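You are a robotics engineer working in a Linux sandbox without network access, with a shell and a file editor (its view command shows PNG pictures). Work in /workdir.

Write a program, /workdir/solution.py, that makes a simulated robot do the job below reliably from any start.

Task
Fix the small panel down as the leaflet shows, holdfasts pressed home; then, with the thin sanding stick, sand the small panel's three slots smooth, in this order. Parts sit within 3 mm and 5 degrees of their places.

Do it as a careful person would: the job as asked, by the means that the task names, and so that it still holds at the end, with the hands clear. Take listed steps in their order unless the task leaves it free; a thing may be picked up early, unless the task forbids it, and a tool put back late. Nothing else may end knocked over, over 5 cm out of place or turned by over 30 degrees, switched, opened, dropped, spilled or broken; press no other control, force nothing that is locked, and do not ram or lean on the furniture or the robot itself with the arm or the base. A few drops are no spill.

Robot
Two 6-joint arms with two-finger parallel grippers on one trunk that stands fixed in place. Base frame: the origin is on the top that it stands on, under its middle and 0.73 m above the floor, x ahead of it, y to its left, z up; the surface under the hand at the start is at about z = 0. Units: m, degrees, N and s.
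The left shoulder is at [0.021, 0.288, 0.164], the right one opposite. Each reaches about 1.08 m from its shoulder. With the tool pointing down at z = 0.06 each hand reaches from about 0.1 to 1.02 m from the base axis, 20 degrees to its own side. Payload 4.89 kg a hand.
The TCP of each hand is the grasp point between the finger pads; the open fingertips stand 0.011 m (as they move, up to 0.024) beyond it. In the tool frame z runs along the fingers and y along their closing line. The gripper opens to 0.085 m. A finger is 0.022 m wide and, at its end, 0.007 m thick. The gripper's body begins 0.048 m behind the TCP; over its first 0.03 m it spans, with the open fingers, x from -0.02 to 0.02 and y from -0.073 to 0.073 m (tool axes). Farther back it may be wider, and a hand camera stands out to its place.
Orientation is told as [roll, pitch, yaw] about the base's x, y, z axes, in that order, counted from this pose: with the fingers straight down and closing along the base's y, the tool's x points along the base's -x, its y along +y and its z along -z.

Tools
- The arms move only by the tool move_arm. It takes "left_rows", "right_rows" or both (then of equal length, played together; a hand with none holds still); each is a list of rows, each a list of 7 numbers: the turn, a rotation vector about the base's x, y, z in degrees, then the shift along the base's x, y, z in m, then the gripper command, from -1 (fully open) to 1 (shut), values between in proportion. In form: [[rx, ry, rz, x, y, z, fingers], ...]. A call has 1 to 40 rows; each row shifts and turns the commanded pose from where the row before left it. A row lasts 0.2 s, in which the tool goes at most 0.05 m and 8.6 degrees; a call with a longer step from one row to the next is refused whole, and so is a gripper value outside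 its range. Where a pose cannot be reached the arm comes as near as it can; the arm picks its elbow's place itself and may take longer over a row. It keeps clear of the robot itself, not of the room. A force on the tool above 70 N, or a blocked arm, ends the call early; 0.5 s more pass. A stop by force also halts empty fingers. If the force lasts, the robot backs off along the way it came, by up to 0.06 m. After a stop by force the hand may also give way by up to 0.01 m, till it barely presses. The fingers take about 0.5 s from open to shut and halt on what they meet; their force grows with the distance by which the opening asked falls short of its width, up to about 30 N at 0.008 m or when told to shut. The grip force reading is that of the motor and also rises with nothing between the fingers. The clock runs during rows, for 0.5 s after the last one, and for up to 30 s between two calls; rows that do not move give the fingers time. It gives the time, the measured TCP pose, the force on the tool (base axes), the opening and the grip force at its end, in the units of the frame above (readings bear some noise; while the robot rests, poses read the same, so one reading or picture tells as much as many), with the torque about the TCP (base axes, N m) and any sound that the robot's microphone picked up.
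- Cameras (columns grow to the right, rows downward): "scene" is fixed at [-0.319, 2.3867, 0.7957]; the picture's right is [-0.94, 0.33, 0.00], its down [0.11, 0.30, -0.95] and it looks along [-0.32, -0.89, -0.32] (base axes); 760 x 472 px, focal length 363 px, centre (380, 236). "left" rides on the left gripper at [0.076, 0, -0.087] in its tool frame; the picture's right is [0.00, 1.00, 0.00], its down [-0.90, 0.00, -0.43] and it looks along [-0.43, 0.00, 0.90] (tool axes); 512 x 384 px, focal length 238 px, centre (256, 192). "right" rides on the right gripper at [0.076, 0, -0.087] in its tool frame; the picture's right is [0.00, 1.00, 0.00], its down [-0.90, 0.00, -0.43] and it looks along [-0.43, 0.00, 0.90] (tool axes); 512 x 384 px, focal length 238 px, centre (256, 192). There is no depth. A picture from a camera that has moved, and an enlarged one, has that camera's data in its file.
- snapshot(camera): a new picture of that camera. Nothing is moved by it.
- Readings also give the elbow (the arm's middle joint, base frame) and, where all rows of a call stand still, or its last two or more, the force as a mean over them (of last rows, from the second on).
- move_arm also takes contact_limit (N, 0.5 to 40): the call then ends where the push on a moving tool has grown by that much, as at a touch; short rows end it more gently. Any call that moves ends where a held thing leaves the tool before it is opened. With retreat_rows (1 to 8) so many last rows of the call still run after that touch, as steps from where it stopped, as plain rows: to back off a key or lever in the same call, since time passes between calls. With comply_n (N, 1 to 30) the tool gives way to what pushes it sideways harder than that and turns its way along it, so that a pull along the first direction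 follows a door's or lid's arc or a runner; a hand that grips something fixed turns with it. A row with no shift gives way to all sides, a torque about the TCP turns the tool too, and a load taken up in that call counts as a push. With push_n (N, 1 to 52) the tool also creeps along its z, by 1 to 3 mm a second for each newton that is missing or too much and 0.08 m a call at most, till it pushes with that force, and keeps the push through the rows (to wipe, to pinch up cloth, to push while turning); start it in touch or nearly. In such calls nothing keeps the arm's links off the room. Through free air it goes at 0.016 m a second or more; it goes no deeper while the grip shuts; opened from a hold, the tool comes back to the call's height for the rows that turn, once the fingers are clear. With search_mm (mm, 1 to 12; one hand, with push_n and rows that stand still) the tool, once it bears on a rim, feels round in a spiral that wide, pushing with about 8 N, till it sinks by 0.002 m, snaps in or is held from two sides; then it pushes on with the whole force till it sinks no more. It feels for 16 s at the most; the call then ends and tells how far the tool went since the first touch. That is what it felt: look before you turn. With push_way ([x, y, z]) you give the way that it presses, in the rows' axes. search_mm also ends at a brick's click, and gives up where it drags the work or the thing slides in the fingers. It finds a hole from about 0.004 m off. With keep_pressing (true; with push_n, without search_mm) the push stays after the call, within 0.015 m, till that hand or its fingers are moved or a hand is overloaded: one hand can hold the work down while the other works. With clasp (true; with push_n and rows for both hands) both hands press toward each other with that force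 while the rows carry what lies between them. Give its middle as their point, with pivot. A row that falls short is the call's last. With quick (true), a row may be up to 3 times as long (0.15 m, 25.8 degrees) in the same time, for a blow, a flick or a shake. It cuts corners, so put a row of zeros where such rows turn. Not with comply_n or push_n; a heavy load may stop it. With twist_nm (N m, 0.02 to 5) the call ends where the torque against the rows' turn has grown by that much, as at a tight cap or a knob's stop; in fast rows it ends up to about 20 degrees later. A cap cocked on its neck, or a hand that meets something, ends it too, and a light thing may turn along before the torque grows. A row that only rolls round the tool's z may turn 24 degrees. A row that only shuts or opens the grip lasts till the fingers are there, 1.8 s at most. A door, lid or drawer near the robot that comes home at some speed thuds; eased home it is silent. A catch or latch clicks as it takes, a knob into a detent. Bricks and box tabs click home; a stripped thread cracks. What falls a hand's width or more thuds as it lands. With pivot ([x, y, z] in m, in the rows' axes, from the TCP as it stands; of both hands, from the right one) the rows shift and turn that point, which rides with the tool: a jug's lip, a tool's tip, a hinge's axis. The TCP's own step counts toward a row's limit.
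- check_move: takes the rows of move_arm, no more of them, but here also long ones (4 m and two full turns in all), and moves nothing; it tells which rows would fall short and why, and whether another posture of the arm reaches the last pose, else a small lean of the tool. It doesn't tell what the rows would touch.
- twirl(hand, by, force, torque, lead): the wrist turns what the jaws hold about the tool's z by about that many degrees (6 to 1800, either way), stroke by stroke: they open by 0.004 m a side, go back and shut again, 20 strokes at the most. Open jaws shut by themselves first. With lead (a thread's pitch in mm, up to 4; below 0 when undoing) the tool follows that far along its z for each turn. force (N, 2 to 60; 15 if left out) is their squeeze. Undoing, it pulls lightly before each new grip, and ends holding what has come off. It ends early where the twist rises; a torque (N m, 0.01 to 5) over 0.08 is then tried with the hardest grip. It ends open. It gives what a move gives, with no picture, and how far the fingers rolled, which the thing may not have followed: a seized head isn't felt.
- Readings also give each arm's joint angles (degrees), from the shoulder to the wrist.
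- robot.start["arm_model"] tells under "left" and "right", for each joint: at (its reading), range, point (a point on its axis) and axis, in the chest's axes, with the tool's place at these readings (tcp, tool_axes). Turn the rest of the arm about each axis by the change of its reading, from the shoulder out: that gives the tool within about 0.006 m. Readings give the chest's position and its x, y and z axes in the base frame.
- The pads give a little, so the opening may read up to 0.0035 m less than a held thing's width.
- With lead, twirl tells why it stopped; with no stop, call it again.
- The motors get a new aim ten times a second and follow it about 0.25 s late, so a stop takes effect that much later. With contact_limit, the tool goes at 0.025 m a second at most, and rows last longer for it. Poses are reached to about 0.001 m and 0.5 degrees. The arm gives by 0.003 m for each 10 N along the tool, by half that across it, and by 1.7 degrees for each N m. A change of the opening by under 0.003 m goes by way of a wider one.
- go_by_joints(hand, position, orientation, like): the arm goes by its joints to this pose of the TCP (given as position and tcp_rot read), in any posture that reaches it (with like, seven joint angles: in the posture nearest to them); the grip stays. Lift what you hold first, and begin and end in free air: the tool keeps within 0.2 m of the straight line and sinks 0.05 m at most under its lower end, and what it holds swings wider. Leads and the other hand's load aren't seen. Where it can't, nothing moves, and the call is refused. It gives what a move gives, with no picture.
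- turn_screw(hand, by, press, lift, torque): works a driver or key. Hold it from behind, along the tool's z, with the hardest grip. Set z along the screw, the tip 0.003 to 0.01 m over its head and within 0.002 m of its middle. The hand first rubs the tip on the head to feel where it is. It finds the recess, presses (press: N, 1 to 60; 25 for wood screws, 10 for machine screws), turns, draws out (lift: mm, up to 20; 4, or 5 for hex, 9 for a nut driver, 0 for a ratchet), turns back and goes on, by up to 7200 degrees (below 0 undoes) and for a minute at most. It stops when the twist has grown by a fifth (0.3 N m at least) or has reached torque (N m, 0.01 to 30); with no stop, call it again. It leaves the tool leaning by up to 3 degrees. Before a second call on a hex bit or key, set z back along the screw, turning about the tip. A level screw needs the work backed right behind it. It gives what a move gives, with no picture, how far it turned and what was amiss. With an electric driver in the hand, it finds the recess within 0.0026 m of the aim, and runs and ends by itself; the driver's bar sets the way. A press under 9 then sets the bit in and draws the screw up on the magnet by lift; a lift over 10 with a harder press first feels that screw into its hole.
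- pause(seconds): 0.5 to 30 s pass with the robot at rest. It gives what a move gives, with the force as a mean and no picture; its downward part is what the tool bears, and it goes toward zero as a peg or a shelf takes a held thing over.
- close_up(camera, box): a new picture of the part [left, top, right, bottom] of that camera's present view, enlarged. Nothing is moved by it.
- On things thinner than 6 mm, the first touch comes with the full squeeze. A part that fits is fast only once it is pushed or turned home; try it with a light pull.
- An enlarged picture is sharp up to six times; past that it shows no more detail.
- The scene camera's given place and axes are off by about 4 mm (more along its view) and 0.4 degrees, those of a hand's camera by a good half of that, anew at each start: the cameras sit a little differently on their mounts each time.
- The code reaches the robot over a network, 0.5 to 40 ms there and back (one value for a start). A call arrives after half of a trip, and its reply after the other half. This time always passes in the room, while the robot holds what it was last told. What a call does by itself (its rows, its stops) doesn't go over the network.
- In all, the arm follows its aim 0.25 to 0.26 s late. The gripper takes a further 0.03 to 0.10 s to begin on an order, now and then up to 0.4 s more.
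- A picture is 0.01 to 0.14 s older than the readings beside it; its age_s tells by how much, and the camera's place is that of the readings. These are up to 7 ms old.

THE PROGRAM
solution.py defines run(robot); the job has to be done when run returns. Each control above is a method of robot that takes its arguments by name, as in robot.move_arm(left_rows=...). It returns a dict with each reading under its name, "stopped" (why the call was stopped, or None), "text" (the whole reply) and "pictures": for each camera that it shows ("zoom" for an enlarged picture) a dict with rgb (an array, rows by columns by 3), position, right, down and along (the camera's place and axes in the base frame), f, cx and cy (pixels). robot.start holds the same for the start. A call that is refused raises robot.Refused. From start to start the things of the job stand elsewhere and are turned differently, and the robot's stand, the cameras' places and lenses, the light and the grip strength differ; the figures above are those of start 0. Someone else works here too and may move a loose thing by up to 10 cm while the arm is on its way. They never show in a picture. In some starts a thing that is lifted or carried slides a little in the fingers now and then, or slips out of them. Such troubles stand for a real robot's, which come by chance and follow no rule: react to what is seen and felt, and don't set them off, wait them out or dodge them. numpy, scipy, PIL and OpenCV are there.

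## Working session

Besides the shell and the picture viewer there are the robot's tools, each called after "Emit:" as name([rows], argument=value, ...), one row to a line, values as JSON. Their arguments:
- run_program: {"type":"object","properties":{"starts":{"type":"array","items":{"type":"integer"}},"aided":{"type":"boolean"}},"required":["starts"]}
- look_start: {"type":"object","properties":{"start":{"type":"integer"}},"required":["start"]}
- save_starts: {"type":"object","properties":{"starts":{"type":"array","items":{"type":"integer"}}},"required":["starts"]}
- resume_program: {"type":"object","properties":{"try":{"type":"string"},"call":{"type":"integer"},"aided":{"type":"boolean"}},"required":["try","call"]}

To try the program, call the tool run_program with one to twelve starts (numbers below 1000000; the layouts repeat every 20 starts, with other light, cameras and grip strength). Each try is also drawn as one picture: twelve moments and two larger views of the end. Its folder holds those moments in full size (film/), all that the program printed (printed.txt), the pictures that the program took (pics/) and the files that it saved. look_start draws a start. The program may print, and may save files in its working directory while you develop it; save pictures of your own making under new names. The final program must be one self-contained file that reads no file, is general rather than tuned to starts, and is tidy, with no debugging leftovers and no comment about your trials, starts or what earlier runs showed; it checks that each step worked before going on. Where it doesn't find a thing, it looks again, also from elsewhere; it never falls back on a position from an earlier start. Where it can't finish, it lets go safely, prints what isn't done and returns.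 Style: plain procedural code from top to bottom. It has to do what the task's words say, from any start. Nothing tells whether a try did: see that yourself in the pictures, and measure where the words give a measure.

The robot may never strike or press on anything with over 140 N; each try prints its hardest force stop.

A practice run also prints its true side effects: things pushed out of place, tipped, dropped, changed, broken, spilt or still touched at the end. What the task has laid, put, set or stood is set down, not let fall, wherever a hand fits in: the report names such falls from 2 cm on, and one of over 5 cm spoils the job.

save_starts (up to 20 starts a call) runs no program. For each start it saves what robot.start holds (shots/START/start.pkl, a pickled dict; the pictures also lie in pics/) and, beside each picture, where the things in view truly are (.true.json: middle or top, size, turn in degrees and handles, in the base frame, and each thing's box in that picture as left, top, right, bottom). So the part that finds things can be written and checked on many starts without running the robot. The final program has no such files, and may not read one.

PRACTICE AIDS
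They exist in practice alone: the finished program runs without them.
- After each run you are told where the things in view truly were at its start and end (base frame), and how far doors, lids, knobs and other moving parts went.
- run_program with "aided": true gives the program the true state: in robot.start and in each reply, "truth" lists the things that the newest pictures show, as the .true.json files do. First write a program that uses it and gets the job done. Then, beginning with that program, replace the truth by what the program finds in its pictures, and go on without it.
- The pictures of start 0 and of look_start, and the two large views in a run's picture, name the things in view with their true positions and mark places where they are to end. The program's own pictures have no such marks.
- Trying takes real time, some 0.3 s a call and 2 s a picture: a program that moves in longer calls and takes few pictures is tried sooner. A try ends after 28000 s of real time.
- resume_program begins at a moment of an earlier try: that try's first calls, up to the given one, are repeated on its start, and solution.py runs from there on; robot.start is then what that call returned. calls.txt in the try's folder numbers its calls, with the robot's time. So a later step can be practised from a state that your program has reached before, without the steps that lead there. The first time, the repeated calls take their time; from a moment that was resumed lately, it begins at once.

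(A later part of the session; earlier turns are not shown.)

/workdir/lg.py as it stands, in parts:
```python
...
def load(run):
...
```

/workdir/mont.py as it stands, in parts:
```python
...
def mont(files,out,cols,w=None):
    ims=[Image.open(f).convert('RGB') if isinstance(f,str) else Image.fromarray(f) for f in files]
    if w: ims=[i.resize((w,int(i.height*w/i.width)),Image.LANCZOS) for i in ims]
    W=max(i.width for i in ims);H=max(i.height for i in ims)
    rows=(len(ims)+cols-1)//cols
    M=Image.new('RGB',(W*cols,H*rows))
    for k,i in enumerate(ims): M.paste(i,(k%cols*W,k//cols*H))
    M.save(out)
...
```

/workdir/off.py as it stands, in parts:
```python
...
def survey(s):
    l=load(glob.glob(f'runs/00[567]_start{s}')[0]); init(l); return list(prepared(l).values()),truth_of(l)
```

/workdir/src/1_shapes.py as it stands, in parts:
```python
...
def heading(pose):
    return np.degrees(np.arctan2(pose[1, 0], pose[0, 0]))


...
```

```bash
cd /workdir && cat src/1_shapes.py src/2_arm.py
```

```text
"""Fix the small panel down on the base board as the leaflet shows, then sand its three slots.

Poses are 4 x 4 matrices in the base frame; lengths are in metres, angles in degrees.
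"""
import itertools

import cv2
import numpy as np
from scipy.ndimage import gaussian_filter1d
from scipy.optimize import least_squares
from scipy.spatial import ConvexHull
from scipy.spatial.transform import Rotation

HANDS = ("left", "right")
SIDE = {"left": 1, "right": -1}
OTHER = {"left": "right", "right": "left"}
S = {}  # what the program knows: robot, newest readings, camera mounts, things, loads


# ---------------------------------------------------------------- poses

def shift(x=0.0, y=0.0, z=0.0):
    pose = np.eye(4)
    pose[:3, 3] = x, y, z
    return pose


def turn(x=0.0, y=0.0, z=0.0):
    """Pose for a rotation vector in degrees."""
    pose = np.eye(4)
    pose[:3, :3] = Rotation.from_rotvec([x, y, z], degrees=True).as_matrix()
    return pose


def inverse(pose):
    return np.linalg.inv(pose)


def apply(pose, points):
    return np.asarray(points, float) @ pose[:3, :3].T + pose[:3, 3]


def unit(vector):
    return np.asarray(vector, float) / np.linalg.norm(vector)


def heading(pose):
    return np.degrees(np.arctan2(pose[1, 0], pose[0, 0]))


def difference(a, b):
    """Rotation vector and shift, in base axes, that lead from pose a to pose b."""
    return Rotation.from_matrix(b[:3, :3] @ a[:3, :3].T).as_rotvec(degrees=True), b[:3, 3] - a[:3, 3]


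def apart(a, b):
    """Distance and angle between two poses."""
    angle, way = difference(a, b)
    return np.linalg.norm(way), np.linalg.norm(angle)


DOWN = turn(y=180)  # fingers straight down, closing along y


# ---------------------------------------------------------------- shapes, as lists of convex parts

def box(xs, ys, zs):
    return np.array(list(itertools.product(xs, ys, zs)), float)


def rod(start, end, radius, end_radius=None):
    start, end = np.array(start, float), np.array(end, float)
    along = unit(end - start)
    across = unit(np.cross(along, [0, 1, 0]))
    angles = np.arange(16)[:, None] * np.pi / 8
    ring = np.cos(angles) * across + np.sin(angles) * np.cross(along, across)
    return np.vstack([start + radius * ring, end + (end_radius or radius) * ring])


# The board's frame lies in its top, x pointing away from the robot. Blocks and panel have their
# origin in the middle of their underside; a holdfast and the stick at their lower tip.
BOARD_HEIGHT, BLOCK_HEIGHT, PANEL_HEIGHT, STAND_HEIGHT = 0.025, 0.05, 0.02, 0.05
PINS = [(x, y) for x in (-0.07, 0.03) for y in (-0.11, 0.11)]
SCREWS = [(x, y) for x in (-0.105, 0.105) for y in (-0.155, 0.155)]
HOLES = [(0.0818, -0.099), (0.0818, 0.099)]
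WORK_X = -0.02
SLOTS, SLOT_HALF_WIDTH, SLOT_HALF_LENGTH = (-0.066, 0.0, 0.066), 0.011, 0.0425
SHANK_LENGTH, SHANK_RADIUS, PAD_HEIGHT = 0.123, 0.0065, 0.092
STICK_LENGTH, PAPER_LENGTH, PAPER_RADIUS = 0.2, 0.09, 0.0075
STAND_HOLES = [(-0.075, 0.0125), (0.0, 0.0125), (0.075, 0.0125)]

PARTS = {
    "board": [box((-0.12, 0.12), (-0.17, 0.17), (-BOARD_HEIGHT, 0))]
             + [rod((x, y, 0), (x, y, 0.02), 0.006) for x, y in PINS],
    "block": [box((-0.08, 0.08), (-0.028, 0.028), (0, BLOCK_HEIGHT)),
              np.vstack([box((-0.042, 0.042), (0.012, 0.028), (BLOCK_HEIGHT, 0.059)),
                         box((-0.039, 0.039), (0.0155, 0.0245), (0.064,))])],
    "panel": [box((s * 0.0425, s * 0.0805), (-0.135, 0.135), (0, PANEL_HEIGHT)) for s in (-1, 1)]
             + [box((s * 0.0495, s * 0.0735), (-0.159, 0.159), (0.005, 0.015)) for s in (-1, 1)]
             + [box((-0.0425, 0.0425), (y - 0.022, y + 0.022), (0, PANEL_HEIGHT))
                for y in (-0.099, -0.033, 0.033, 0.099)],
    "holdfast": [np.vstack([rod((0, 0, 0), (0, 0, 0.004), 0.0045, SHANK_RADIUS),
                            rod((0, 0, 0.12), (0, 0, SHANK_LENGTH), SHANK_RADIUS, 0.0045)]),
                 rod((0, 0, 0.1135), (-0.016, 0, 0.115), 0.005),
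                 rod((-0.016, 0, 0.115), (-0.031, 0, 0.1095), 0.005),
                 rod((-0.031, 0, 0.1095), (-0.04, 0, 0.098), 0.005),
                 box((-0.053, -0.029), (-0.01, 0.01), (PAD_HEIGHT, PAD_HEIGHT + 0.005))],
    "stick": [box((-0.009, 0.009), (-0.0075, 0.0075), (PAPER_LENGTH, STICK_LENGTH)),
              rod((0, 0, 0), (0, 0, PAPER_LENGTH), PAPER_RADIUS)],
    "stand": [box((-0.1, 0.1), (-0.045, 0.045), (0, STAND_HEIGHT))],
    "leaflet": [np.vstack([box((-0.0965, 0.0965), (-0.21, 0.21), (0,)), box((0.057,), (-0.21, 0.21), (0.265,))])],
}
FACES = {kind: [np.unique(ConvexHull(part).equations.round(6), axis=0) for part in parts]
         for kind, parts in PARTS.items()}


def kind_of(name):
    return name.split()[0]


def depth_outside(kind, points):
    """How far points, in a thing's own frame, lie outside it."""
    return np.min([(points @ faces[:, :3].T + faces[:, 3]).max(-1) for faces in FACES[kind]], axis=0)


def skin(kind):
    """Points spread over a thing's surface."""
    corners = np.vstack(PARTS[kind])
    axes = [np.linspace(a, b, int((b - a) / 0.012) + 2) for a, b in zip(corners.min(0), corners.max(0))]
    grid = box(*axes)
    shanks = [np.linspace(part[:16].mean(0), part[-16:].mean(0), 12) for part in PARTS[kind] if len(part) >= 32]
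    return np.vstack([corners, grid[abs(depth_outside(kind, grid)) < 0.002]] + shanks)


SKIN = {kind: skin(kind) for kind in ("block", "panel", "holdfast", "stick")}


# ---------------------------------------------------------------- the robot's own shape

OPEN = 0.085
WALL_X = 0.745
CAMERA_AT = np.array([0.076, 0.0, -0.087])


def fingertip(width):
    """How far the fingertips stand beyond the TCP at this opening."""
    return np.sqrt(0.0575 ** 2 - (width / 2 - 0.0055) ** 2) - 0.033


def chain(start, end, radius, count):
    return np.column_stack([np.linspace(start, end, count), np.full(count, radius)])


def gripper_balls(width):
    """Balls (x, y, z, radius) that fill the gripper, in the tool frame."""
    tip, half = fingertip(width), width / 2
    balls = [chain((0, 0, -0.115), (0, 0, -0.19), 0.04, 4), chain((0, -0.015, -0.071), (0, 0.015, -0.071), 0.023, 3),
             [[-0.042, 0, -0.102, 0.025], [0.081, 0, -0.098, 0.021], [0.052, 0, -0.115, 0.012]]]
    for s in (-1, 1):
        pad = s * (half + 0.004)
        balls += [chain((x, pad, tip - 0.004), (x, pad, tip - 0.034), 0.004, 6) for x in (-0.007, 0, 0.007)]
        balls += [chain((0, s * (half + 0.007), tip - 0.012), (0, s * (half + 0.007), tip - 0.034), 0.007, 3),
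                  chain((0, s * (half + 0.016), tip - 0.05), (0, s * 0.056, -0.082), 0.017, 4),
                  chain((0, s * (half + 0.008), tip - 0.055), (0, s * 0.013, -0.078), 0.018, 3)]
    return np.vstack(balls)


def arm_plane(hand, position, along):
    """Wrist centre, the arm's forward and inward directions and the axis of its second wrist joint."""
    wrist = position - 0.242 * along
    out = (wrist - S["shoulder"][hand])[:2]
    bearing = np.arctan2(out[1], out[0]) + SIDE[hand] * np.arcsin(0.134 / max(np.linalg.norm(out), 0.135))
    forward = np.array([np.cos(bearing), np.sin(bearing), 0])
    inward = SIDE[hand] * np.array([np.sin(bearing), -np.cos(bearing), 0])
    return wrist, forward, inward, SIDE[hand] * unit(np.cross(inward, along))


def wrist_roll(hand, pose):
    """The last joint's angle at this tool pose."""
    axis = arm_plane(hand, pose[:3, 3], pose[:3, 2])[3]
    return SIDE[hand] * np.degrees(np.arctan2(-axis @ pose[:3, 1], -axis @ pose[:3, 0]))


def pose_with_roll(hand, position, along, roll):
    axis = arm_plane(hand, position, along)[3]
    pose = shift(*position)
    pose[:3, :3] = np.column_stack([-axis, np.cross(axis, along), along])
    return pose @ turn(z=-SIDE[hand] * roll)


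def arm_balls(hand, pose, width):
    """Balls that fill the hand and forearm, balls that fill the rest, and whether the joints allow the pose."""
    along, shoulder = pose[:3, 2], S["shoulder"][hand]
    wrist, forward, inward, axis = arm_plane(hand, pose[:3, 3], along)
    second = wrist - 0.1 * axis
    first = second - 0.127 * inward
    out, up = (first - shoulder) @ forward, first[2] - shoulder[2]
    bend = np.arccos(np.clip((out ** 2 + up ** 2 - 0.425 ** 2 - 0.392 ** 2) / (2 * 0.425 * 0.392), -1, 1))
    lean = np.arctan2(out, up) - np.arctan2(0.392 * np.sin(bend), 0.425 + 0.392 * np.cos(bend))
    elbow = shoulder + 0.425 * (np.sin(lean) * forward + [0, 0, np.cos(lean)])
    nod = np.degrees(lean + bend + np.arctan2(axis[2], axis @ forward))
    allowed = (15 < np.degrees(bend) < 158 and -60 < nod < 265 and abs(along @ inward) < 0.94
               and abs(wrist_roll(hand, pose)) < 171 and np.linalg.norm((wrist - shoulder)[:2]) > 0.17)
    gripper = gripper_balls(width)
    gripper[:, :3] = apply(pose, gripper[:, :3])
    outer = np.vstack([gripper, chain(wrist + 0.03 * along, wrist - 0.03 * along, 0.044, 3),
                       chain(second - 0.025 * axis, wrist, 0.043, 5), chain(first - 0.02 * inward, second, 0.044, 6),
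                       chain(first, elbow, 0.042, 12)])
    inner = np.vstack([chain(shoulder * [1, 1, 0], shoulder, 0.07, 4),
                       chain(shoulder, shoulder + 0.16 * inward, 0.064, 5),
                       chain(shoulder + 0.138 * inward, elbow + 0.138 * inward, 0.052, 11),
                       chain(elbow, elbow + 0.16 * inward, 0.06, 5)])
    return outer, inner, allowed


MAST = chain((0, 0, 0), (-0.04, 0, 0.9), 0.05, 20)


def gap(balls, others):
    return (np.linalg.norm(balls[:, None, :3] - others[:, :3], axis=2) - balls[:, 3:] - others[:, 3]).min()


def room_around(balls, ignore):
    """The least distance from these balls to the things on the bench and to the wall."""
    room = WALL_X - (balls[:, 0] + balls[:, 3]).max()
    for name, pose in S["things"].items():
        near = balls[np.linalg.norm(balls[:, :3] - pose[:3, 3], axis=1) < 0.45]
        if name not in ignore and len(near):
            room = min(room, (depth_outside(kind_of(name), apply(inverse(pose), near[:, :3])) - near[:, 3]).min())
    return room


def robot_balls(hand):
    return np.vstack(arm_balls(hand, tool_pose(hand), S["now"][hand + "_grip_width"])[:2])


def clearance(hand, pose, width, ignore=(), load=None, other=None):
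    """The least distance that an arm and its load (kind, pose in the hand) would keep from everything."""
    outer, inner, allowed = arm_balls(hand, pose, width)
    if not allowed:
        return -1.0
    other = robot_balls(OTHER[hand]) if other is None else other
    bulky = outer[outer[:, 3] > 0.01]
    room = min(room_around(outer, ignore), (bulky[:, 2] - bulky[:, 3]).min(), gap(bulky[:-6], inner) - 0.01,
               gap(bulky, MAST), gap(np.vstack([bulky, inner]), other) - 0.015)
    if load:
        points = apply(pose @ load[1], SKIN[load[0]])
        points = np.column_stack([points, np.zeros(len(points))])
        room = min(room, room_around(points, ignore), gap(points[::4], np.vstack([inner, MAST, other[other[:, 3] > 0.01]])))
    return room


# ---------------------------------------------------------------- moving

def call(control, **arguments):
    reply = getattr(S["robot"], control)(**arguments)
    if "left_position" in reply:
        S["now"] = reply
    return reply


def tool_pose(hand):
    pose = shift(*S["now"][hand + "_position"])
    pose[:3, :3] = Rotation.from_euler("xyz", S["now"][hand + "_tcp_rot"], degrees=True).as_matrix()
    return pose @ DOWN


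def force(hand):
    return np.array(S["now"][hand + "_contact_force"])


def rows_through(hand, start, poses):
    fingers = 1 - S["opening"][hand] / (OPEN / 2)
    return [[*map(float, np.concatenate(difference(a, b))), fingers] for a, b in zip([start] + poses, poses)]


def play(hand, poses, rest=0, **options):
    """Takes the tool through these poses, one row each, then rests for some rows."""
    rows = rows_through(hand, tool_pose(hand), poses + poses[-1:] * rest)
    for first in range(0, len(rows), 40):
        reply = call("move_arm", **{hand + "_rows": rows[first:first + 40]}, **options)
        if reply["stopped"]:
            break
    return reply


def line(start, goal, step=0.02):
    """Poses along the straight way from start to goal."""
    angle, way = difference(start, goal)
    count = int(max(np.linalg.norm(way) / step, np.linalg.norm(angle) / 5)) + 1
    return [shift(*(start[:3, 3] + way * t)) @ turn(*(angle * t)) @ shift(*-start[:3, 3]) @ start
            for t in np.arange(1, count + 1) / count]


def sweep(hand, start, goal):
    """Poses along the straight way from start to goal, with the wrist turning within its range."""
    rolls = wrist_roll(hand, start), wrist_roll(hand, goal)
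    for count in range(1, 200):
        poses = [pose_with_roll(hand, (1 - t) * start[:3, 3] + t * goal[:3, 3],
                                unit((1 - t) * start[:3, 2] + t * goal[:3, 2]), (1 - t) * rolls[0] + t * rolls[1])
                 for t in np.arange(1, count + 1) / count]
        if all(np.less(apart(a, b), (0.035, 7.5)).all() for a, b in zip([start] + poses, poses)):
            return poses
    return None


def set_opening(hand, width):
    S["opening"][hand] = width
    play(hand, [tool_pose(hand)], rest=3)
    return S["now"][hand + "_grip_width"]


def settle(hand, goal, tolerance=0.0003):
    """A short straight move, corrected until the readings agree with the goal."""
    for _ in range(4):
        reply = play(hand, line(tool_pose(hand), goal), rest=2)
        if reply["stopped"] or np.less(apart(tool_pose(hand), goal), (tolerance, 0.25)).all():
            break
    return reply
```

```bash
cd /workdir && cat src/3_vision.py
```

```text
DEBUG = lambda *a: None
# ---------------------------------------------------------------- pictures

# For each kind: weights on log red, green and blue that make it stand out, and its usual contrast in them.
# Only differences within one picture are used, so exposure and colour cast drop out.
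TINTS = {"board": ((0, 2, -1), 0.45), "block": ((1, -1.6, 0.6), 0.11), "panel": ((1, 0, -1), 0.4),
         "holdfast": ((-1.5, 0, 0.5), 0.55), "stick": ((1, 0, -1), 0.25), "stand": ((0.5, 0.5, 0), 0.5),
         "leaflet": ((0, 0, 1), 0.25)}
# Dark round marks on a thing: x, y, z, radius.
MARKS = {"board": [(x, y, 0.0005, 0.0041) for x, y in SCREWS] + [(x, y, 0, 0.0077) for x, y in HOLES],
         "stand": [(x, y, STAND_HEIGHT, 0.0085) for x, y in STAND_HOLES[1:]]}


def camera_frame(raw):
    pose = shift(*raw["position"])
    pose[:3, :3] = Rotation.from_matrix(np.column_stack([raw["right"], raw["down"], raw["along"]])).as_matrix()
    return pose


def camera_pose(picture):
    return picture["given"] @ S["mount"][picture["hand"]]


def project(picture, points, camera=None):
    local = apply(inverse(camera_pose(picture) if camera is None else camera), points)
    return local[..., :2] / np.maximum(local[..., 2:], 0.005) * picture["f"] + picture["centre"]


def sample(image, pixels):
    pixels = np.asarray(pixels, np.float32)
    return cv2.remap(image, pixels[..., 0], pixels[..., 1], cv2.INTER_LINEAR, borderValue=0)


def prepare(hand, raw):
    """A picture's log colours and camera, and a mask of the pixels that the robot does not fill."""
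    picture = {"hand": hand, "given": camera_frame(raw), "f": raw["f"], "centre": np.array([raw["cx"], raw["cy"]]) - 0.5,
               "log": np.log(cv2.GaussianBlur(raw["rgb"].astype(np.float32), (0, 0), 0.6) + 8)}
    height, width = raw["rgb"].shape[:2]
    pixels = np.dstack(np.meshgrid(np.arange(1.5, width, 4), np.arange(1.5, height, 4)))
    rays = np.dstack([(pixels - picture["centre"]) / raw["f"], np.ones(pixels.shape[:2])])
    rays /= np.linalg.norm(rays, axis=2, keepdims=True)
    balls = np.vstack([robot_balls(h) for h in HANDS] + [MAST])
    centres = apply(inverse(camera_pose(picture)), balls[:, :3])
    tangents = (centres ** 2).sum(1) - (balls[:, 3] + 0.0015) ** 2
    ahead = (tangents > 0) & (centres[:, 2] > 0.015)
    free = ~(rays @ centres[ahead].T > np.sqrt(tangents[ahead])).any(2)
    picture["free"] = cv2.resize(free.astype(np.float32), (width, height))
    return picture


def look(hand, points=None):
    """A picture from a hand's camera, enlarged to the given points if there are any."""
    if points is not None:
        lens = S["lens"][hand]
        pixels = project(lens, points, tool_pose(hand) @ lens["on tool"])
        low, high = np.clip([pixels.min(0), pixels.max(0)], 0, 2 * lens["centre"])
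        size = np.array([4, 3]) * int(max(((high - low + 12) / [4, 3]).max(), 22))
        if size[0] < 1.7 * lens["centre"][0]:
            corner = np.clip((low + high - size) / 2, 0, 2 * lens["centre"] - size).astype(int)
            reply = call("close_up", camera=hand, box=[*map(int, corner), *map(int, corner + size)])
            return prepare(hand, reply["pictures"]["zoom"])
    return prepare(hand, call("snapshot", camera=hand)["pictures"][hand])


def corners(name, pose, margin=0.012):
    points = np.vstack(PARTS[kind_of(name)])
    return apply(pose, box(*zip(points.min(0) - margin, points.max(0) + margin)))


# ---------------------------------------------------------------- fitting a shape to pictures

def outline(kind, pose, picture, spacing=6.0):
    """Points of a thing's outline in a picture (in its own frame) and the outward directions in the picture."""
    points, normals, hulls = [], [], []
    for part in PARTS[kind][:1 if kind == "board" else None]:
        pixels = project(picture, apply(pose, part))
        hull = cv2.convexHull(pixels.astype(np.float32), returnPoints=False)[:, 0]
        edges = pixels[np.roll(hull, -1)] - pixels[hull]
        lengths = np.linalg.norm(edges, axis=1)
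        outward = edges[:, ::-1] * [1, -1] / np.maximum(lengths, 1e-9)[:, None]
        hulls.append((outward, (outward * pixels[hull]).sum(1)))
        ends = np.cumsum(lengths)
        places = np.linspace(0, ends[-1], int(min(ends[-1] / spacing, 250)) + 1, endpoint=False) + 0.5
        edge = np.searchsorted(ends, places) % len(hull)
        share = 1 - (ends[edge] - places)[:, None] / np.maximum(lengths[edge, None], 1e-9)
        points.append((1 - share) * part[hull[edge]] + share * part[np.roll(hull, -1)[edge]])
        normals.append(outward[edge])
    points, normals = np.vstack(points), np.vstack(normals)
    beyond = project(picture, apply(pose, points)) + 3 * normals
    bare = np.all([(beyond @ outward.T - offsets).max(1) > 1 for outward, offsets in hulls], axis=0) & (kind != "stand")
    points, normals = [points[bare]], [normals[bare]]
    angles = np.arange(16) * np.pi / 8
    for x, y, z, radius in MARKS.get(kind, ()):
        points.append(np.column_stack([x + radius * np.cos(angles), y + radius * np.sin(angles), np.full(16, z)]))
        pixels = project(picture, apply(pose, points[-1]))
        inward = (np.roll(pixels, 1, axis=0) - np.roll(pixels, -1, axis=0))[:, ::-1] * [-1, 1]
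        normals.append(inward / np.linalg.norm(inward, axis=1, keepdims=True))
    return np.vstack(points), np.vstack(normals)


def hidden(name, points, eye):
    """Which points another thing hides from the eye."""
    behind = np.zeros(len(points), bool)
    for other, pose in S["things"].items():
        if other != name and kind_of(other) != "holdfast":
            for faces in FACES[kind_of(other)]:
                near, far = (apply(inverse(pose), p) @ faces[:, :3].T + faces[:, 3] + 0.002 for p in (points, eye))
                cut = near / (near - far + 1e-12)
                behind |= np.where(far < near, cut, 0).max(1).clip(0.01) < np.where(far > near, cut, 1).min(1).clip(max=1)
    return behind


def find_edges(name, pose, picture, reach):
    """Looks across the expected outline for the thing's edge. Gives the outline points that are in view,
    their directions, the edge pixels, whether each is a clear edge, and metres per pixel."""
    kind = kind_of(name)
    points, normals = outline(kind, pose, picture)
    world = apply(pose, points)
    pixels, scale = project(picture, world), apply(inverse(camera_pose(picture)), world)[:, 2] / picture["f"]
    if not len(points):
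        return points, normals, pixels, np.zeros(0, bool), scale
    seen = (sample(picture["free"], pixels[:, None] + [[-4], [0], [4]] * normals[:, None]).min(1) > 0.99) & (scale > 0)
    seen &= ~hidden(name, world, camera_pose(picture)[:3, 3])
    points, normals, pixels, scale = points[seen], normals[seen], pixels[seen], scale[seen]
    if not len(points):
        return points, normals, pixels, np.zeros(0, bool), scale
    span = np.clip(reach / scale, 2.0, 40.0)[:, None]
    steps = np.arange(-int(span.max()) - 4, int(span.max()) + 4.1, 0.5)
    across = pixels[:, None] + steps[:, None] * normals[:, None]
    colours = np.mean([sample(picture["log"], across + side * normals[:, None, ::-1] * [1, -1]) for side in (-1.2, 0, 1.2)], 0)
    weights, contrast = TINTS[kind]
    tint = colours @ np.array(weights) / contrast
    fall = -gaussian_filter1d(tint, 3.0, axis=1, order=1) * 8
    sharp = np.linalg.norm(gaussian_filter1d(np.exp(colours), 1.6, axis=1, order=1), axis=2)
    usable = (abs(steps) <= span) & (sample(picture["free"], across) > 0.99)
    merit = np.clip(fall, 0, 0.6) * sharp * usable
    peak = np.clip((merit * (1.3 - abs(steps) / span)).argmax(1), 1, len(steps) - 2)
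    rows = np.arange(len(points))
    before, top, after = (sharp[rows, peak + k] for k in (-1, 0, 1))
    offset = steps[peak] + np.clip(0.25 * (after - before) / np.maximum(2 * top - before - after, 1e-6), -0.5, 0.5)
    return points, normals, pixels + offset[:, None] * normals, (fall[rows, peak] > 0.25) & (merit[rows, peak] > 0), scale


def nudge(numbers):
    return shift(*numbers[3:6]) @ turn(*numbers[:3])


def fit(name, pose, pictures, give, reach=0.008, pivot=None, calibrate=False):
    """Moves a pose until the thing's outline lies on the edges in the pictures. give tells how freely it may
    turn about and shift along the axes of pivot. Returns the pose and the share of the outline that agrees."""
    pivot = shift(*corners(name, pose).mean(0)) if pivot is None else pivot
    start, mounts = inverse(pivot) @ pose, dict(S["mount"])
    give = np.concatenate([give] + [[0.5] * 3 + [0.004] * 3] * (2 * calibrate) + [[0.3]])  # last: blur, in pixels
    numbers = np.zeros(len(give))

    def misses(scaled):
        moved = pivot @ nudge(scaled * give) @ start
        errors = [scaled * 0.6]
        for picture, (points, normals, edges, clear, _) in zip(pictures, found):
            camera = picture["given"] @ mounts[picture["hand"]]
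            if calibrate:
                camera = camera @ nudge((scaled * give)[6 + 6 * HANDS.index(picture["hand"]):])
            miss = ((project(picture, apply(moved, points[clear]), camera) - edges[clear]) * normals[clear]).sum(1)
            miss += scaled[-1] * give[-1]
            errors.append(np.sign(miss) * np.sqrt(np.log1p((miss / softness) ** 2)) * softness)
        return np.concatenate(errors)

    for share, softness in ((1.0, 4.0), (0.6, 2.0), (0.3, 1.0), (0.15, 0.6)):
        found = [find_edges(name, pose, picture, reach * share) for picture in pictures]
        numbers = least_squares(misses, numbers, max_nfev=12).x
        pose = pivot @ nudge(numbers * give) @ start
        for k, hand in enumerate(HANDS[:2 * calibrate]):
            S["mount"][hand] = mounts[hand] @ nudge((numbers * give)[6 + 6 * k:])
    return pose, agreement(name, pose, pictures)


def agreement(name, pose, pictures):
    """The share of a thing's outline, as far as it is in view, that lies on clear edges."""
    good, places = [], []
    for picture in pictures:
        points, _, edges, clear, scale = find_edges(name, pose, picture, 0.0025)
        miss = np.linalg.norm(edges - project(picture, apply(pose, points)), axis=1)
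        good.append(clear & (miss < np.maximum(1.2, 0.001 / scale)))
        places.append(points)
    good, hook = np.concatenate(good), np.vstack(places)[:, 0] < -0.01
    if kind_of(name) == "holdfast" and hook.sum() > 8:
        return np.sqrt(good[hook].mean() * good[~hook].sum() / ((~hook).sum() + 4))
    return good.sum() / (len(good) + 8)


def lip_outward(pose, pictures):
    """Of a block's two possible poses, the one whose lip lies on the sharper edges."""
    rim = np.vstack([np.linspace((-0.036, 0.012, 0.05), (0.036, 0.012, 0.05), 12),
                     np.linspace((-0.036, 0.0155, 0.064), (0.036, 0.0155, 0.064), 12)]
                    + [np.linspace((x, 0.014, 0.056), (x, 0.021, 0.056), 6) for x in (-0.042, 0.042)])
    choices, scores = (pose, pose @ turn(z=180)), np.zeros(2)
    for picture in pictures:
        sight = unit(camera_pose(picture)[:3, 3] - pose[:3, 3])
        pixels = np.array([project(picture, apply(choice, rim)) for choice in choices])
        slopes = cv2.dilate(np.linalg.norm(np.gradient(picture["log"][..., 0]), axis=0), np.ones((3, 3)))
        seen = sample(picture["free"], pixels).min(0) > 0.99
        scores += (np.minimum(sample(slopes, pixels), 0.15) * seen).sum(1) * (1 - (sight @ pose[:3, 1]) ** 2) ** 12
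    return choices[scores.argmax()]


ON_BENCH = (0.01, 0.01, 10, 0.02, 0.02, 0.00001)
ANY_WAY = (8, 8, 10, 0.02, 0.02, 0.008)


# ---------------------------------------------------------------- searching the bench

CELL = 0.003
MAP_X, MAP_Y = np.arange(-0.09, 0.81, CELL), np.arange(-0.99, 0.75, CELL)


def plan_view(kind, pictures, height):
    """How the kind's tint stands out on a level plane, averaged over the pictures that see each place."""
    places = np.dstack([*np.meshgrid(MAP_X, MAP_Y, indexing="ij"), np.full((len(MAP_X), len(MAP_Y)), height)])
    weights, contrast = TINTS[kind]
    total, count = np.zeros(places.shape[:2], np.float32), np.zeros(places.shape[:2], np.float32)
    for picture in pictures:
        pixels = project(picture, places)
        sight = places - camera_pose(picture)[:3, 3]
        weight = (sample(picture["free"], pixels) > 0.99) * (sight[..., 2] ** 2 / (sight ** 2).sum(2)) ** 6
        tint = picture["log"] @ np.float32(weights) / contrast
        tint -= np.median(tint[picture["free"] > 0.99])
        total += weight * sample(tint if kind == "stand" else np.maximum(tint, 0), pixels)
        count += weight
    return np.where(count > 0.003, total / np.maximum(count, 1e-6), np.nan).astype(np.float32)


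def probes(kind, rest):
    """Pairs of places just inside and just outside the outline of a thing at rest, seen from above."""
    if kind == "leaflet":
        return [((-0.087, y), (-0.106, y)) for y in np.linspace(-0.2, 0.2, 24)]
    above = {"hand": "left", "given": shift(z=10) @ turn(x=180) @ inverse(S["mount"]["left"]), "f": 1e4, "centre": np.zeros(2)}
    points, normals = outline(kind, rest, above, {"board": 30, "panel": 30, "block": 14}.get(kind, 9))
    inner, outer = {"holdfast": (0.005, 0.007), "stand": (0.005, 0.008)}.get(kind, (0.006, 0.008))
    return [(point - inner * normal, point + outer * normal) for point, normal in zip(apply(rest, points)[:, :2], normals * [1, -1])]


def search(kind, pictures, rest, height, headings, count):
    """The likeliest poses of a thing that rests in the given way with its outline at the given height."""
    view, margin = plan_view(kind, pictures, height), 75
    padded = np.pad(view, margin, constant_values=np.nan)
    best, best_heading = np.zeros(view.shape, np.float32), np.zeros(view.shape)
    pairs = np.array(probes(kind, rest))
    for angle in headings:
        score = np.zeros(view.shape, np.float32)
        for pair in np.rint(pairs @ turn(z=angle)[:2, :2].T / CELL).astype(int) + margin:
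            inside, outside = (padded[i:i + view.shape[0], j:j + view.shape[1]] for i, j in pair)
            score += np.fmax(np.minimum(inside - outside, 1), -0.1)
        best_heading[score > best] = angle
        best = np.maximum(best, score)
    if kind not in ("board", "leaflet"):
        best[:, abs(MAP_Y - S["things"]["board"][1, 3]) > 0.68] = 0
    poses = []
    for _ in range(count):
        i, j = np.unravel_index(best.argmax(), best.shape)
        poses.append((best[i, j] / len(pairs), shift(MAP_X[i], MAP_Y[j]) @ turn(z=best_heading[i, j]) @ rest))
        best[max(i - 8, 0):i + 9, max(j - 8, 0):j + 9] = 0
    return poses


def lying(height):
    """The two ways in which a holdfast lies on a level top."""
    return [(shift(z=height + 0.008) @ turn(x=side) @ shift(0.02, 0, -0.06), height + 0.008, range(0, 360, 5)) for side in (90, -90)]


# For each kind: how many there may be, the least agreement, and its ways to rest with outline height and headings.
SOUGHT = {"board": (1, 0.5, [(shift(z=BOARD_HEIGHT), BOARD_HEIGHT, range(-30, 31, 3))]),
          "leaflet": (2, 0.35, [(np.eye(4), 0.0, range(-30, 31, 3))]),
          "stand": (1, 0.5, [(np.eye(4), STAND_HEIGHT, range(0, 360, 4))]),
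          "panel": (1, 0.55, [(np.eye(4), PANEL_HEIGHT, range(0, 180, 3))]),
          "block": (2, 0.5, [(np.eye(4), BLOCK_HEIGHT, range(0, 180, 5))]),
          "holdfast": (2, 0.5, lying(0) + lying(BOARD_HEIGHT))}


def fit_stick(stand, pictures):
    foot = stand @ shift(*STAND_HOLES[0], 0.008)
    return max((fit("stick", foot @ turn(z=angle), pictures, (1, 1, 15, 0.002, 0.002, 0.0005), pivot=foot)
                for angle in (0, 45, 90, 135)), key=lambda result: result[1])


def overlap(kind, pose, other_kind, other_pose):
    """How deep a thing would stand inside another."""
    points = SKIN[kind] if kind in SKIN else np.vstack([PARTS[kind][0], PARTS[kind][0].mean(0)])
    return -depth_outside(other_kind, apply(inverse(other_pose) @ pose, points)).min()


def find(kind, pictures):
    """Seeks the things of a kind that aren't known yet. Tells whether all are known then."""
    wanted, least, rests = SOUGHT[kind]
    missing = [name for name in [kind, kind + " 2"][:wanted] if name not in S["things"]]
    if not missing:
        return True
    guesses = sorted((guess for rest in rests for guess in search(kind, pictures, *rest, 8)), key=lambda guess: -guess[0])
    results = []
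    for score, pose in guesses[:8 if kind in ("holdfast", "leaflet") else 4]:
        pose, share = fit(missing[0], pose, pictures, ANY_WAY if kind == "holdfast" else ON_BENCH)
        if kind == "stand":
            share = np.sqrt(share * fit_stick(pose, pictures)[1])
        results.append((share, pose))
    for share, pose in sorted(results, key=lambda result: -result[0]):
        taken = any(overlap(kind, pose, kind_of(name), there) > 0.004 for name, there in S["things"].items())
        DEBUG(kind, round(share, 2), taken, corners(kind, pose).mean(0))
        if missing and share > least and not taken:
            S["things"][missing.pop(0)] = lip_outward(pose, pictures) if kind == "block" else pose
            if kind == "stand":
                S["things"]["stick"] = fit_stick(pose, pictures)[0]
    return not missing
```

```bash
cd /workdir && for f in dev/rec.py dev/t1.py sub.py lg.py off.py ds.py t2.py mont.py pm.py; do echo "== $f"; cat $f; done; ls runs/005_start0 runs/005_start0/film; cat shots/0/*scene.true.json 2>/dev/null | head -60; ls shots/0
```

```text
== dev/rec.py


import pickle as _pk, time as _time, traceback as _tb
class _Rec:
    def __init__(s, robot):
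        s.r = robot; s.start = robot.start; s.Refused = robot.Refused; s.f = open('log.pkl', 'wb'); s.n = 0
        s.put('start', {}, robot.start)
    def put(s, name, a, r):
        r = dict(r) if isinstance(r, dict) else r
        if isinstance(r, dict) and r.get('pictures'):
            r['pictures'] = {k: dict(v, rgb=cv2.imencode('.png', v['rgb'])[1]) for k, v in r['pictures'].items()}
        _pk.dump((name, a, r), s.f); s.f.flush()
    def __getattr__(s, name):
        def f(**a):
            s.n += 1
            try: r = getattr(s.r, name)(**a)
            except s.r.Refused as e:
                s.put(name, a, 'REFUSED ' + str(e)); raise
            s.put(name, a, r); return r
        return f
_logf = []
def log(*a):
    if not _logf: _logf.append(open('dev.txt', 'w'))
    np.set_printoptions(precision=4, suppress=True, linewidth=200)
    print('[%s]' % getattr(S.get('robot'), 'n', ''), *a, file=_logf[0], flush=True)
_run = run
def run(robot):
    try: _run(_Rec(robot))
    except Exception:
        log(_tb.format_exc()); print('CRASH', _tb.format_exc()[-300:])
== dev/t1.py

def run(robot):
    S.update(robot=robot, now=robot.start, things={}, opening={h: OPEN for h in HANDS})
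    S["shoulder"] = {h: np.add(robot.start["arm_model"][h]["point"][0], robot.start["chest position"]) for h in HANDS}
    def go(h, T):
        r = play(h, sweep(h, tool_pose(h), T), rest=2)
        log(h, apart(tool_pose(h), T), r['stopped'], r[h+'_joint angles'], wrist_roll(h, tool_pose(h)), clearance(h, tool_pose(h), OPEN))
    def view(x, y, z=0.5, yaw=0, pitch=11):
        return shift(x, y, z) @ turn(z=yaw) @ turn(y=pitch) @ DOWN @ shift(*-CAMERA_AT)
    for h in HANDS:
        T = tool_pose(h); go(h, shift(0,0,0.05) @ T)
    go('left', view(0.36, 0.42)); go('right', view(0.45, -0.45))
    call('snapshot', camera='left'); call('snapshot', camera='right')
    for h, x, y in [('right', 0.27, -0.27), ('right', 0.5, -0.17), ('right', 0.4, -0.45), ('left', 0.5, 0.08), ('left', 0.26, 0.0)]:
        go(h, view(x, y)); call('snapshot', camera=h)
    for h in HANDS:
        for yaw, z in ((-75, 0.40), (0, 0.36), (75, 0.40)):
            go(h, view(0.33, 0.04, z, yaw)); call('close_up', camera=h, box=[96, 0, 416, 240])
        go(h, view(0.33, 0.04, 0.5)); go(h, view(0.36, 0.42 * SIDE[h]))
== sub.py
def sub(f,a,b,n=1):
    f='/workdir/'+f; s=open(f).read(); assert a in s,(f,a); open(f,'w').write(s.replace(a,b) if n==0 else s.replace(a,b,n))
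def between(f,a,b,new):
    f='/workdir/'+f; s=open(f).read(); i=s.index(a); j=s.index(b,i+1) if b else len(s); open(f,'w').write(s[:i]+new+s[j:])
== lg.py
import pickle,cv2,glob,numpy as np
def load(run):
    out=[]
    with open(run+'/log.pkl','rb') as f:
        while True:
            try: n,a,r=pickle.load(f)
            except (EOFError,pickle.UnpicklingError): break
            if isinstance(r,dict) and r.get('pictures'):
                for v in r['pictures'].values(): v['rgb']=cv2.imdecode(v['rgb'],-1)
            out.append((n,a,r))
    return out
def pics(log): return [(i,a['camera'],list(r['pictures'].values())[0]) for i,(n,a,r) in enumerate(log) if n in('snapshot','close_up') and isinstance(r,dict)]
== off.py
from lg import *
import core as C, numpy as np, time
from ds import truth_of
from core import S
np.set_printoptions(precision=4,suppress=True,linewidth=200)
def init(l):
    st=l[0][2]
    S.update(now=st,things={},opening={h:C.OPEN for h in C.HANDS},mount={h:np.eye(4) for h in C.HANDS})
    S["shoulder"]={h:np.add(st["arm_model"][h]["point"][0],st["chest position"]) for h in C.HANDS}
def prepared(l,only=None):
    out={}
    for i,(n,a,r) in enumerate(l):
        if not isinstance(r,dict): continue
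        if 'left_position' in r: S['now']=r
        if n in('snapshot','close_up') and (only is None or i in only):
            raw=list(r['pictures'].values())[0]; p=C.prepare(a['camera'],raw); p['rgb']=raw['rgb']; p['tool']={h:C.tool_pose(h) for h in C.HANDS}; out[i]=p
    return out
def draw(p,items,k=2,reach=0.0025,mask=True):
    im=p['rgb'].copy()
    if mask: im[p['free']<0.99]=(im[p['free']<0.99]*0.7+[0,0,70]).astype(np.uint8)
    im=cv2.resize(im,None,fx=k,fy=k,interpolation=cv2.INTER_CUBIC)
    for kind,pose in items:
        pts,n,e,cl,sc=C.find_edges(kind,pose,p,reach)
        if not len(pts): continue
        uv=C.project(p,C.apply(pose,pts))
        for a,b,c in zip(uv,e,cl):
            a=tuple(np.rint((a+.5)*k-.5).astype(int)); b=tuple(np.rint((b+.5)*k-.5).astype(int))
            if c: cv2.line(im,a,b,(255,255,0),1)
            cv2.circle(im,a,1,(0,255,0) if c else (255,0,0),-1)
    return im
def survey(s):
    l=load(glob.glob(f'runs/00[567]_start{s}')[0]); init(l); return list(prepared(l).values()),truth_of(l)
== ds.py
from lg import *
import core as C, numpy as np, re
def truth_of(l):
    T={}
    for n,a,r in l:
        if isinstance(r,dict):
            for o in r.get('truth',[]): T[(o['name'],tuple(o['centre']))]=o
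    return list(T.values())
def survey(s):
    l=load(glob.glob(f'runs/00[567]_start{s}')[0]); return l,truth_of(l)
== t2.py
from off import *
import sys
for s in map(int,sys.argv[1:]):
    P,T=survey(s); sv=P[:7]; t=time.time(); D=[]
    C.DEBUG=lambda *a: D.append(a)
    C.find('board',sv)
    S['things']['board'],q=C.fit('board',S['things']['board'],P,C.ON_BENCH,calibrate=True)
    for k in list(C.SOUGHT)[1:]: C.find(k,sv)
    out=''
    for n,p in S['things'].items():
        k=C.kind_of(n); c=C.corners(n,p).mean(0)
        O=[o for o in T if k in o['name']]
        if k=='board': out+='board %.4f %.4f %.2f'%(p[0,3],p[1,3],C.heading(p)); continue
        if not O: continue
        o=min(O,key=lambda o:np.linalg.norm(c-o['centre'])); e=np.linalg.norm(c-o['centre'])*1000
        dy=(C.heading(p)-o['yaw']+180)%360-180
        out+=' |%s %.1f'%(k[:3],e)+(' y%.0f'%dy if k in('block','stick','stand') else '')
    sh=''
    for k in C.SOUGHT:
        d=[a for a in D if a[0]==k and not a[2]]; n=C.SOUGHT[k][0]
        sh+=' %s:'%k[:3]+','.join('%d'%(a[1]*100) for a in d[:n+1])
    print(s,out,'\n     ',sh,'%.0fs'%(time.time()-t),flush=True)
    pickle.dump((S['things'],S['mount']),open(f'v/things{s}.pkl','wb'))
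== mont.py
import sys
from PIL import Image
def mont(files,out,cols,w=None):
    ims=[Image.open(f).convert('RGB') if isinstance(f,str) else Image.fromarray(f) for f in files]
    if w: ims=[i.resize((w,int(i.height*w/i.width)),Image.LANCZOS) for i in ims]
    W=max(i.width for i in ims);H=max(i.height for i in ims)
    rows=(len(ims)+cols-1)//cols
    M=Image.new('RGB',(W*cols,H*rows))
    for k,i in enumerate(ims): M.paste(i,(k%cols*W,k//cols*H))
    M.save(out)
if __name__=='__main__':
    mont(sys.argv[4:],sys.argv[1],int(sys.argv[2]),int(sys.argv[3]) or None)
== pm.py
import sys,pickle,numpy as np
from mont import mont
def L(run,n):
    x=pickle.load(open(f'{run}/{n}.pkl','rb'))
    return x[0] if isinstance(x,tuple) else x
if __name__=='__main__':
    run,out,cols,w,flip=sys.argv[1:6]
    ims=[L(run,n)['rgb'] for n in sys.argv[6:]]
    if flip=='1': ims=[np.ascontiguousarray(i[::-1,::-1]) for i in ims]
    mont(ims,out,int(cols),int(w) or None)
runs/005_start0:
calls.txt
dev.txt
film
film.png
log.pkl
pics
printed.txt
solution.py

runs/005_start0/film:
00_0s.png
01_6s.png
02_13s.png
03_13s.png
04_19s.png
05_25s.png
06_31s.png
07_38s.png
08_45s.png
09_45s.png
10_51s.png
11_55s.png
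pics
start.pkl
```

View /workdir/start0/pics/000_scene.png

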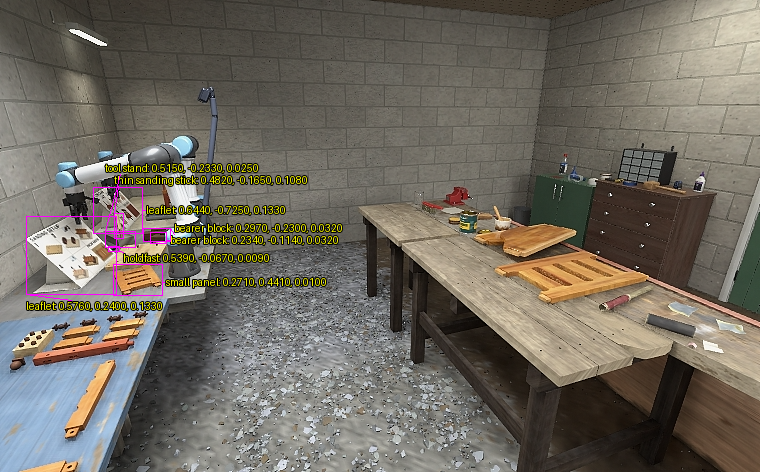

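```bash
cd /workdir && OMP_NUM_THREADS=1 python3 -c "
from off import *
from mont import mont
P,T=survey(0)
mont([p['rgb'] for p in P[:9]],'v/a.png',3)
for o in T: print(o)
import pickle
th,m=pickle.load(open('v/things0.pkl','rb'))
for n,p in th.items(): print(n,p[:3,3],C.heading(p))
"
```

```text
{'name': 'bearer block', 'centre': [0.234, -0.114, 0.032], 'size': [0.056, 0.16, 0.064], 'yaw': -112.0, 'tilt': 0, 'foot_top_z': [0.0, 0.064]}
{'name': 'bearer block', 'centre': [0.297, -0.23, 0.032], 'size': [0.056, 0.16, 0.064], 'yaw': -91.0, 'tilt': 0, 'foot_top_z': [0.0, 0.064]}
{'name': 'small panel', 'centre': [0.271, 0.441, 0.01], 'size': [0.318, 0.161, 0.02], 'yaw': -68.0, 'tilt': 0, 'foot_top_z': [0.0, 0.02]}
{'name': 'holdfast', 'centre': [0.539, -0.067, 0.009], 'size': [0.02, 0.06, 0.123], 'yaw': 161.0, 'tilt': 90, 'foot_top_z': [-0.004, 0.022]}
{'name': 'holdfast', 'centre': [0.324, -0.32, 0.009], 'size': [0.02, 0.06, 0.123], 'yaw': -99.0, 'tilt': 90, 'foot_top_z': [-0.004, 0.022]}
{'name': 'thin sanding stick', 'centre': [0.482, -0.165, 0.108], 'size': [0.2, 0.018, 0.015], 'yaw': -132.0, 'tilt': 90, 'foot_top_z': [0.008, 0.208]}
{'name': 'leaflet', 'centre': [0.576, 0.24, 0.133], 'size': [0.42, 0.193, 0.265], 'yaw': -95.0, 'tilt': 0, 'foot_top_z': [0.0, 0.265]}
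{'name': 'tool stand', 'centre': [0.515, -0.233, 0.025], 'size': [0.2, 0.09, 0.05], 'yaw': -55.0, 'tilt': 0, 'foot_top_z': [0.0, 0.05]}
{'name': 'leaflet', 'centre': [0.644, -0.725, 0.133], 'size': [0.42, 0.193, 0.265], 'yaw': -90.0, 'tilt': 0, 'foot_top_z': [0.0, 0.265]}
board [0.3362 0.0976 0.025 ] -0.03624601140923734
leaflet [0.5764 0.241  0.    ] -4.79099379711569
leaflet 2 [ 0.6463 -0.7269  0.    ] 0.009586029461576235
stand [ 0.5149 -0.2316 -0.    ] -55.17850078659371
stick [ 0.4838 -0.1636  0.0084] -56.53580157323409
panel [0.2722 0.442  0.    ] 21.79110765973531
block [ 0.2352 -0.1129  0.    ] 157.55854764192253
block 2 [ 0.2983 -0.2293  0.    ] 178.97384337073473
holdfast [ 0.2677 -0.2873  0.0093] 81.04021072089917
holdfast 2 [ 0.5395 -0.0003  0.0074] 160.86504086377147
```

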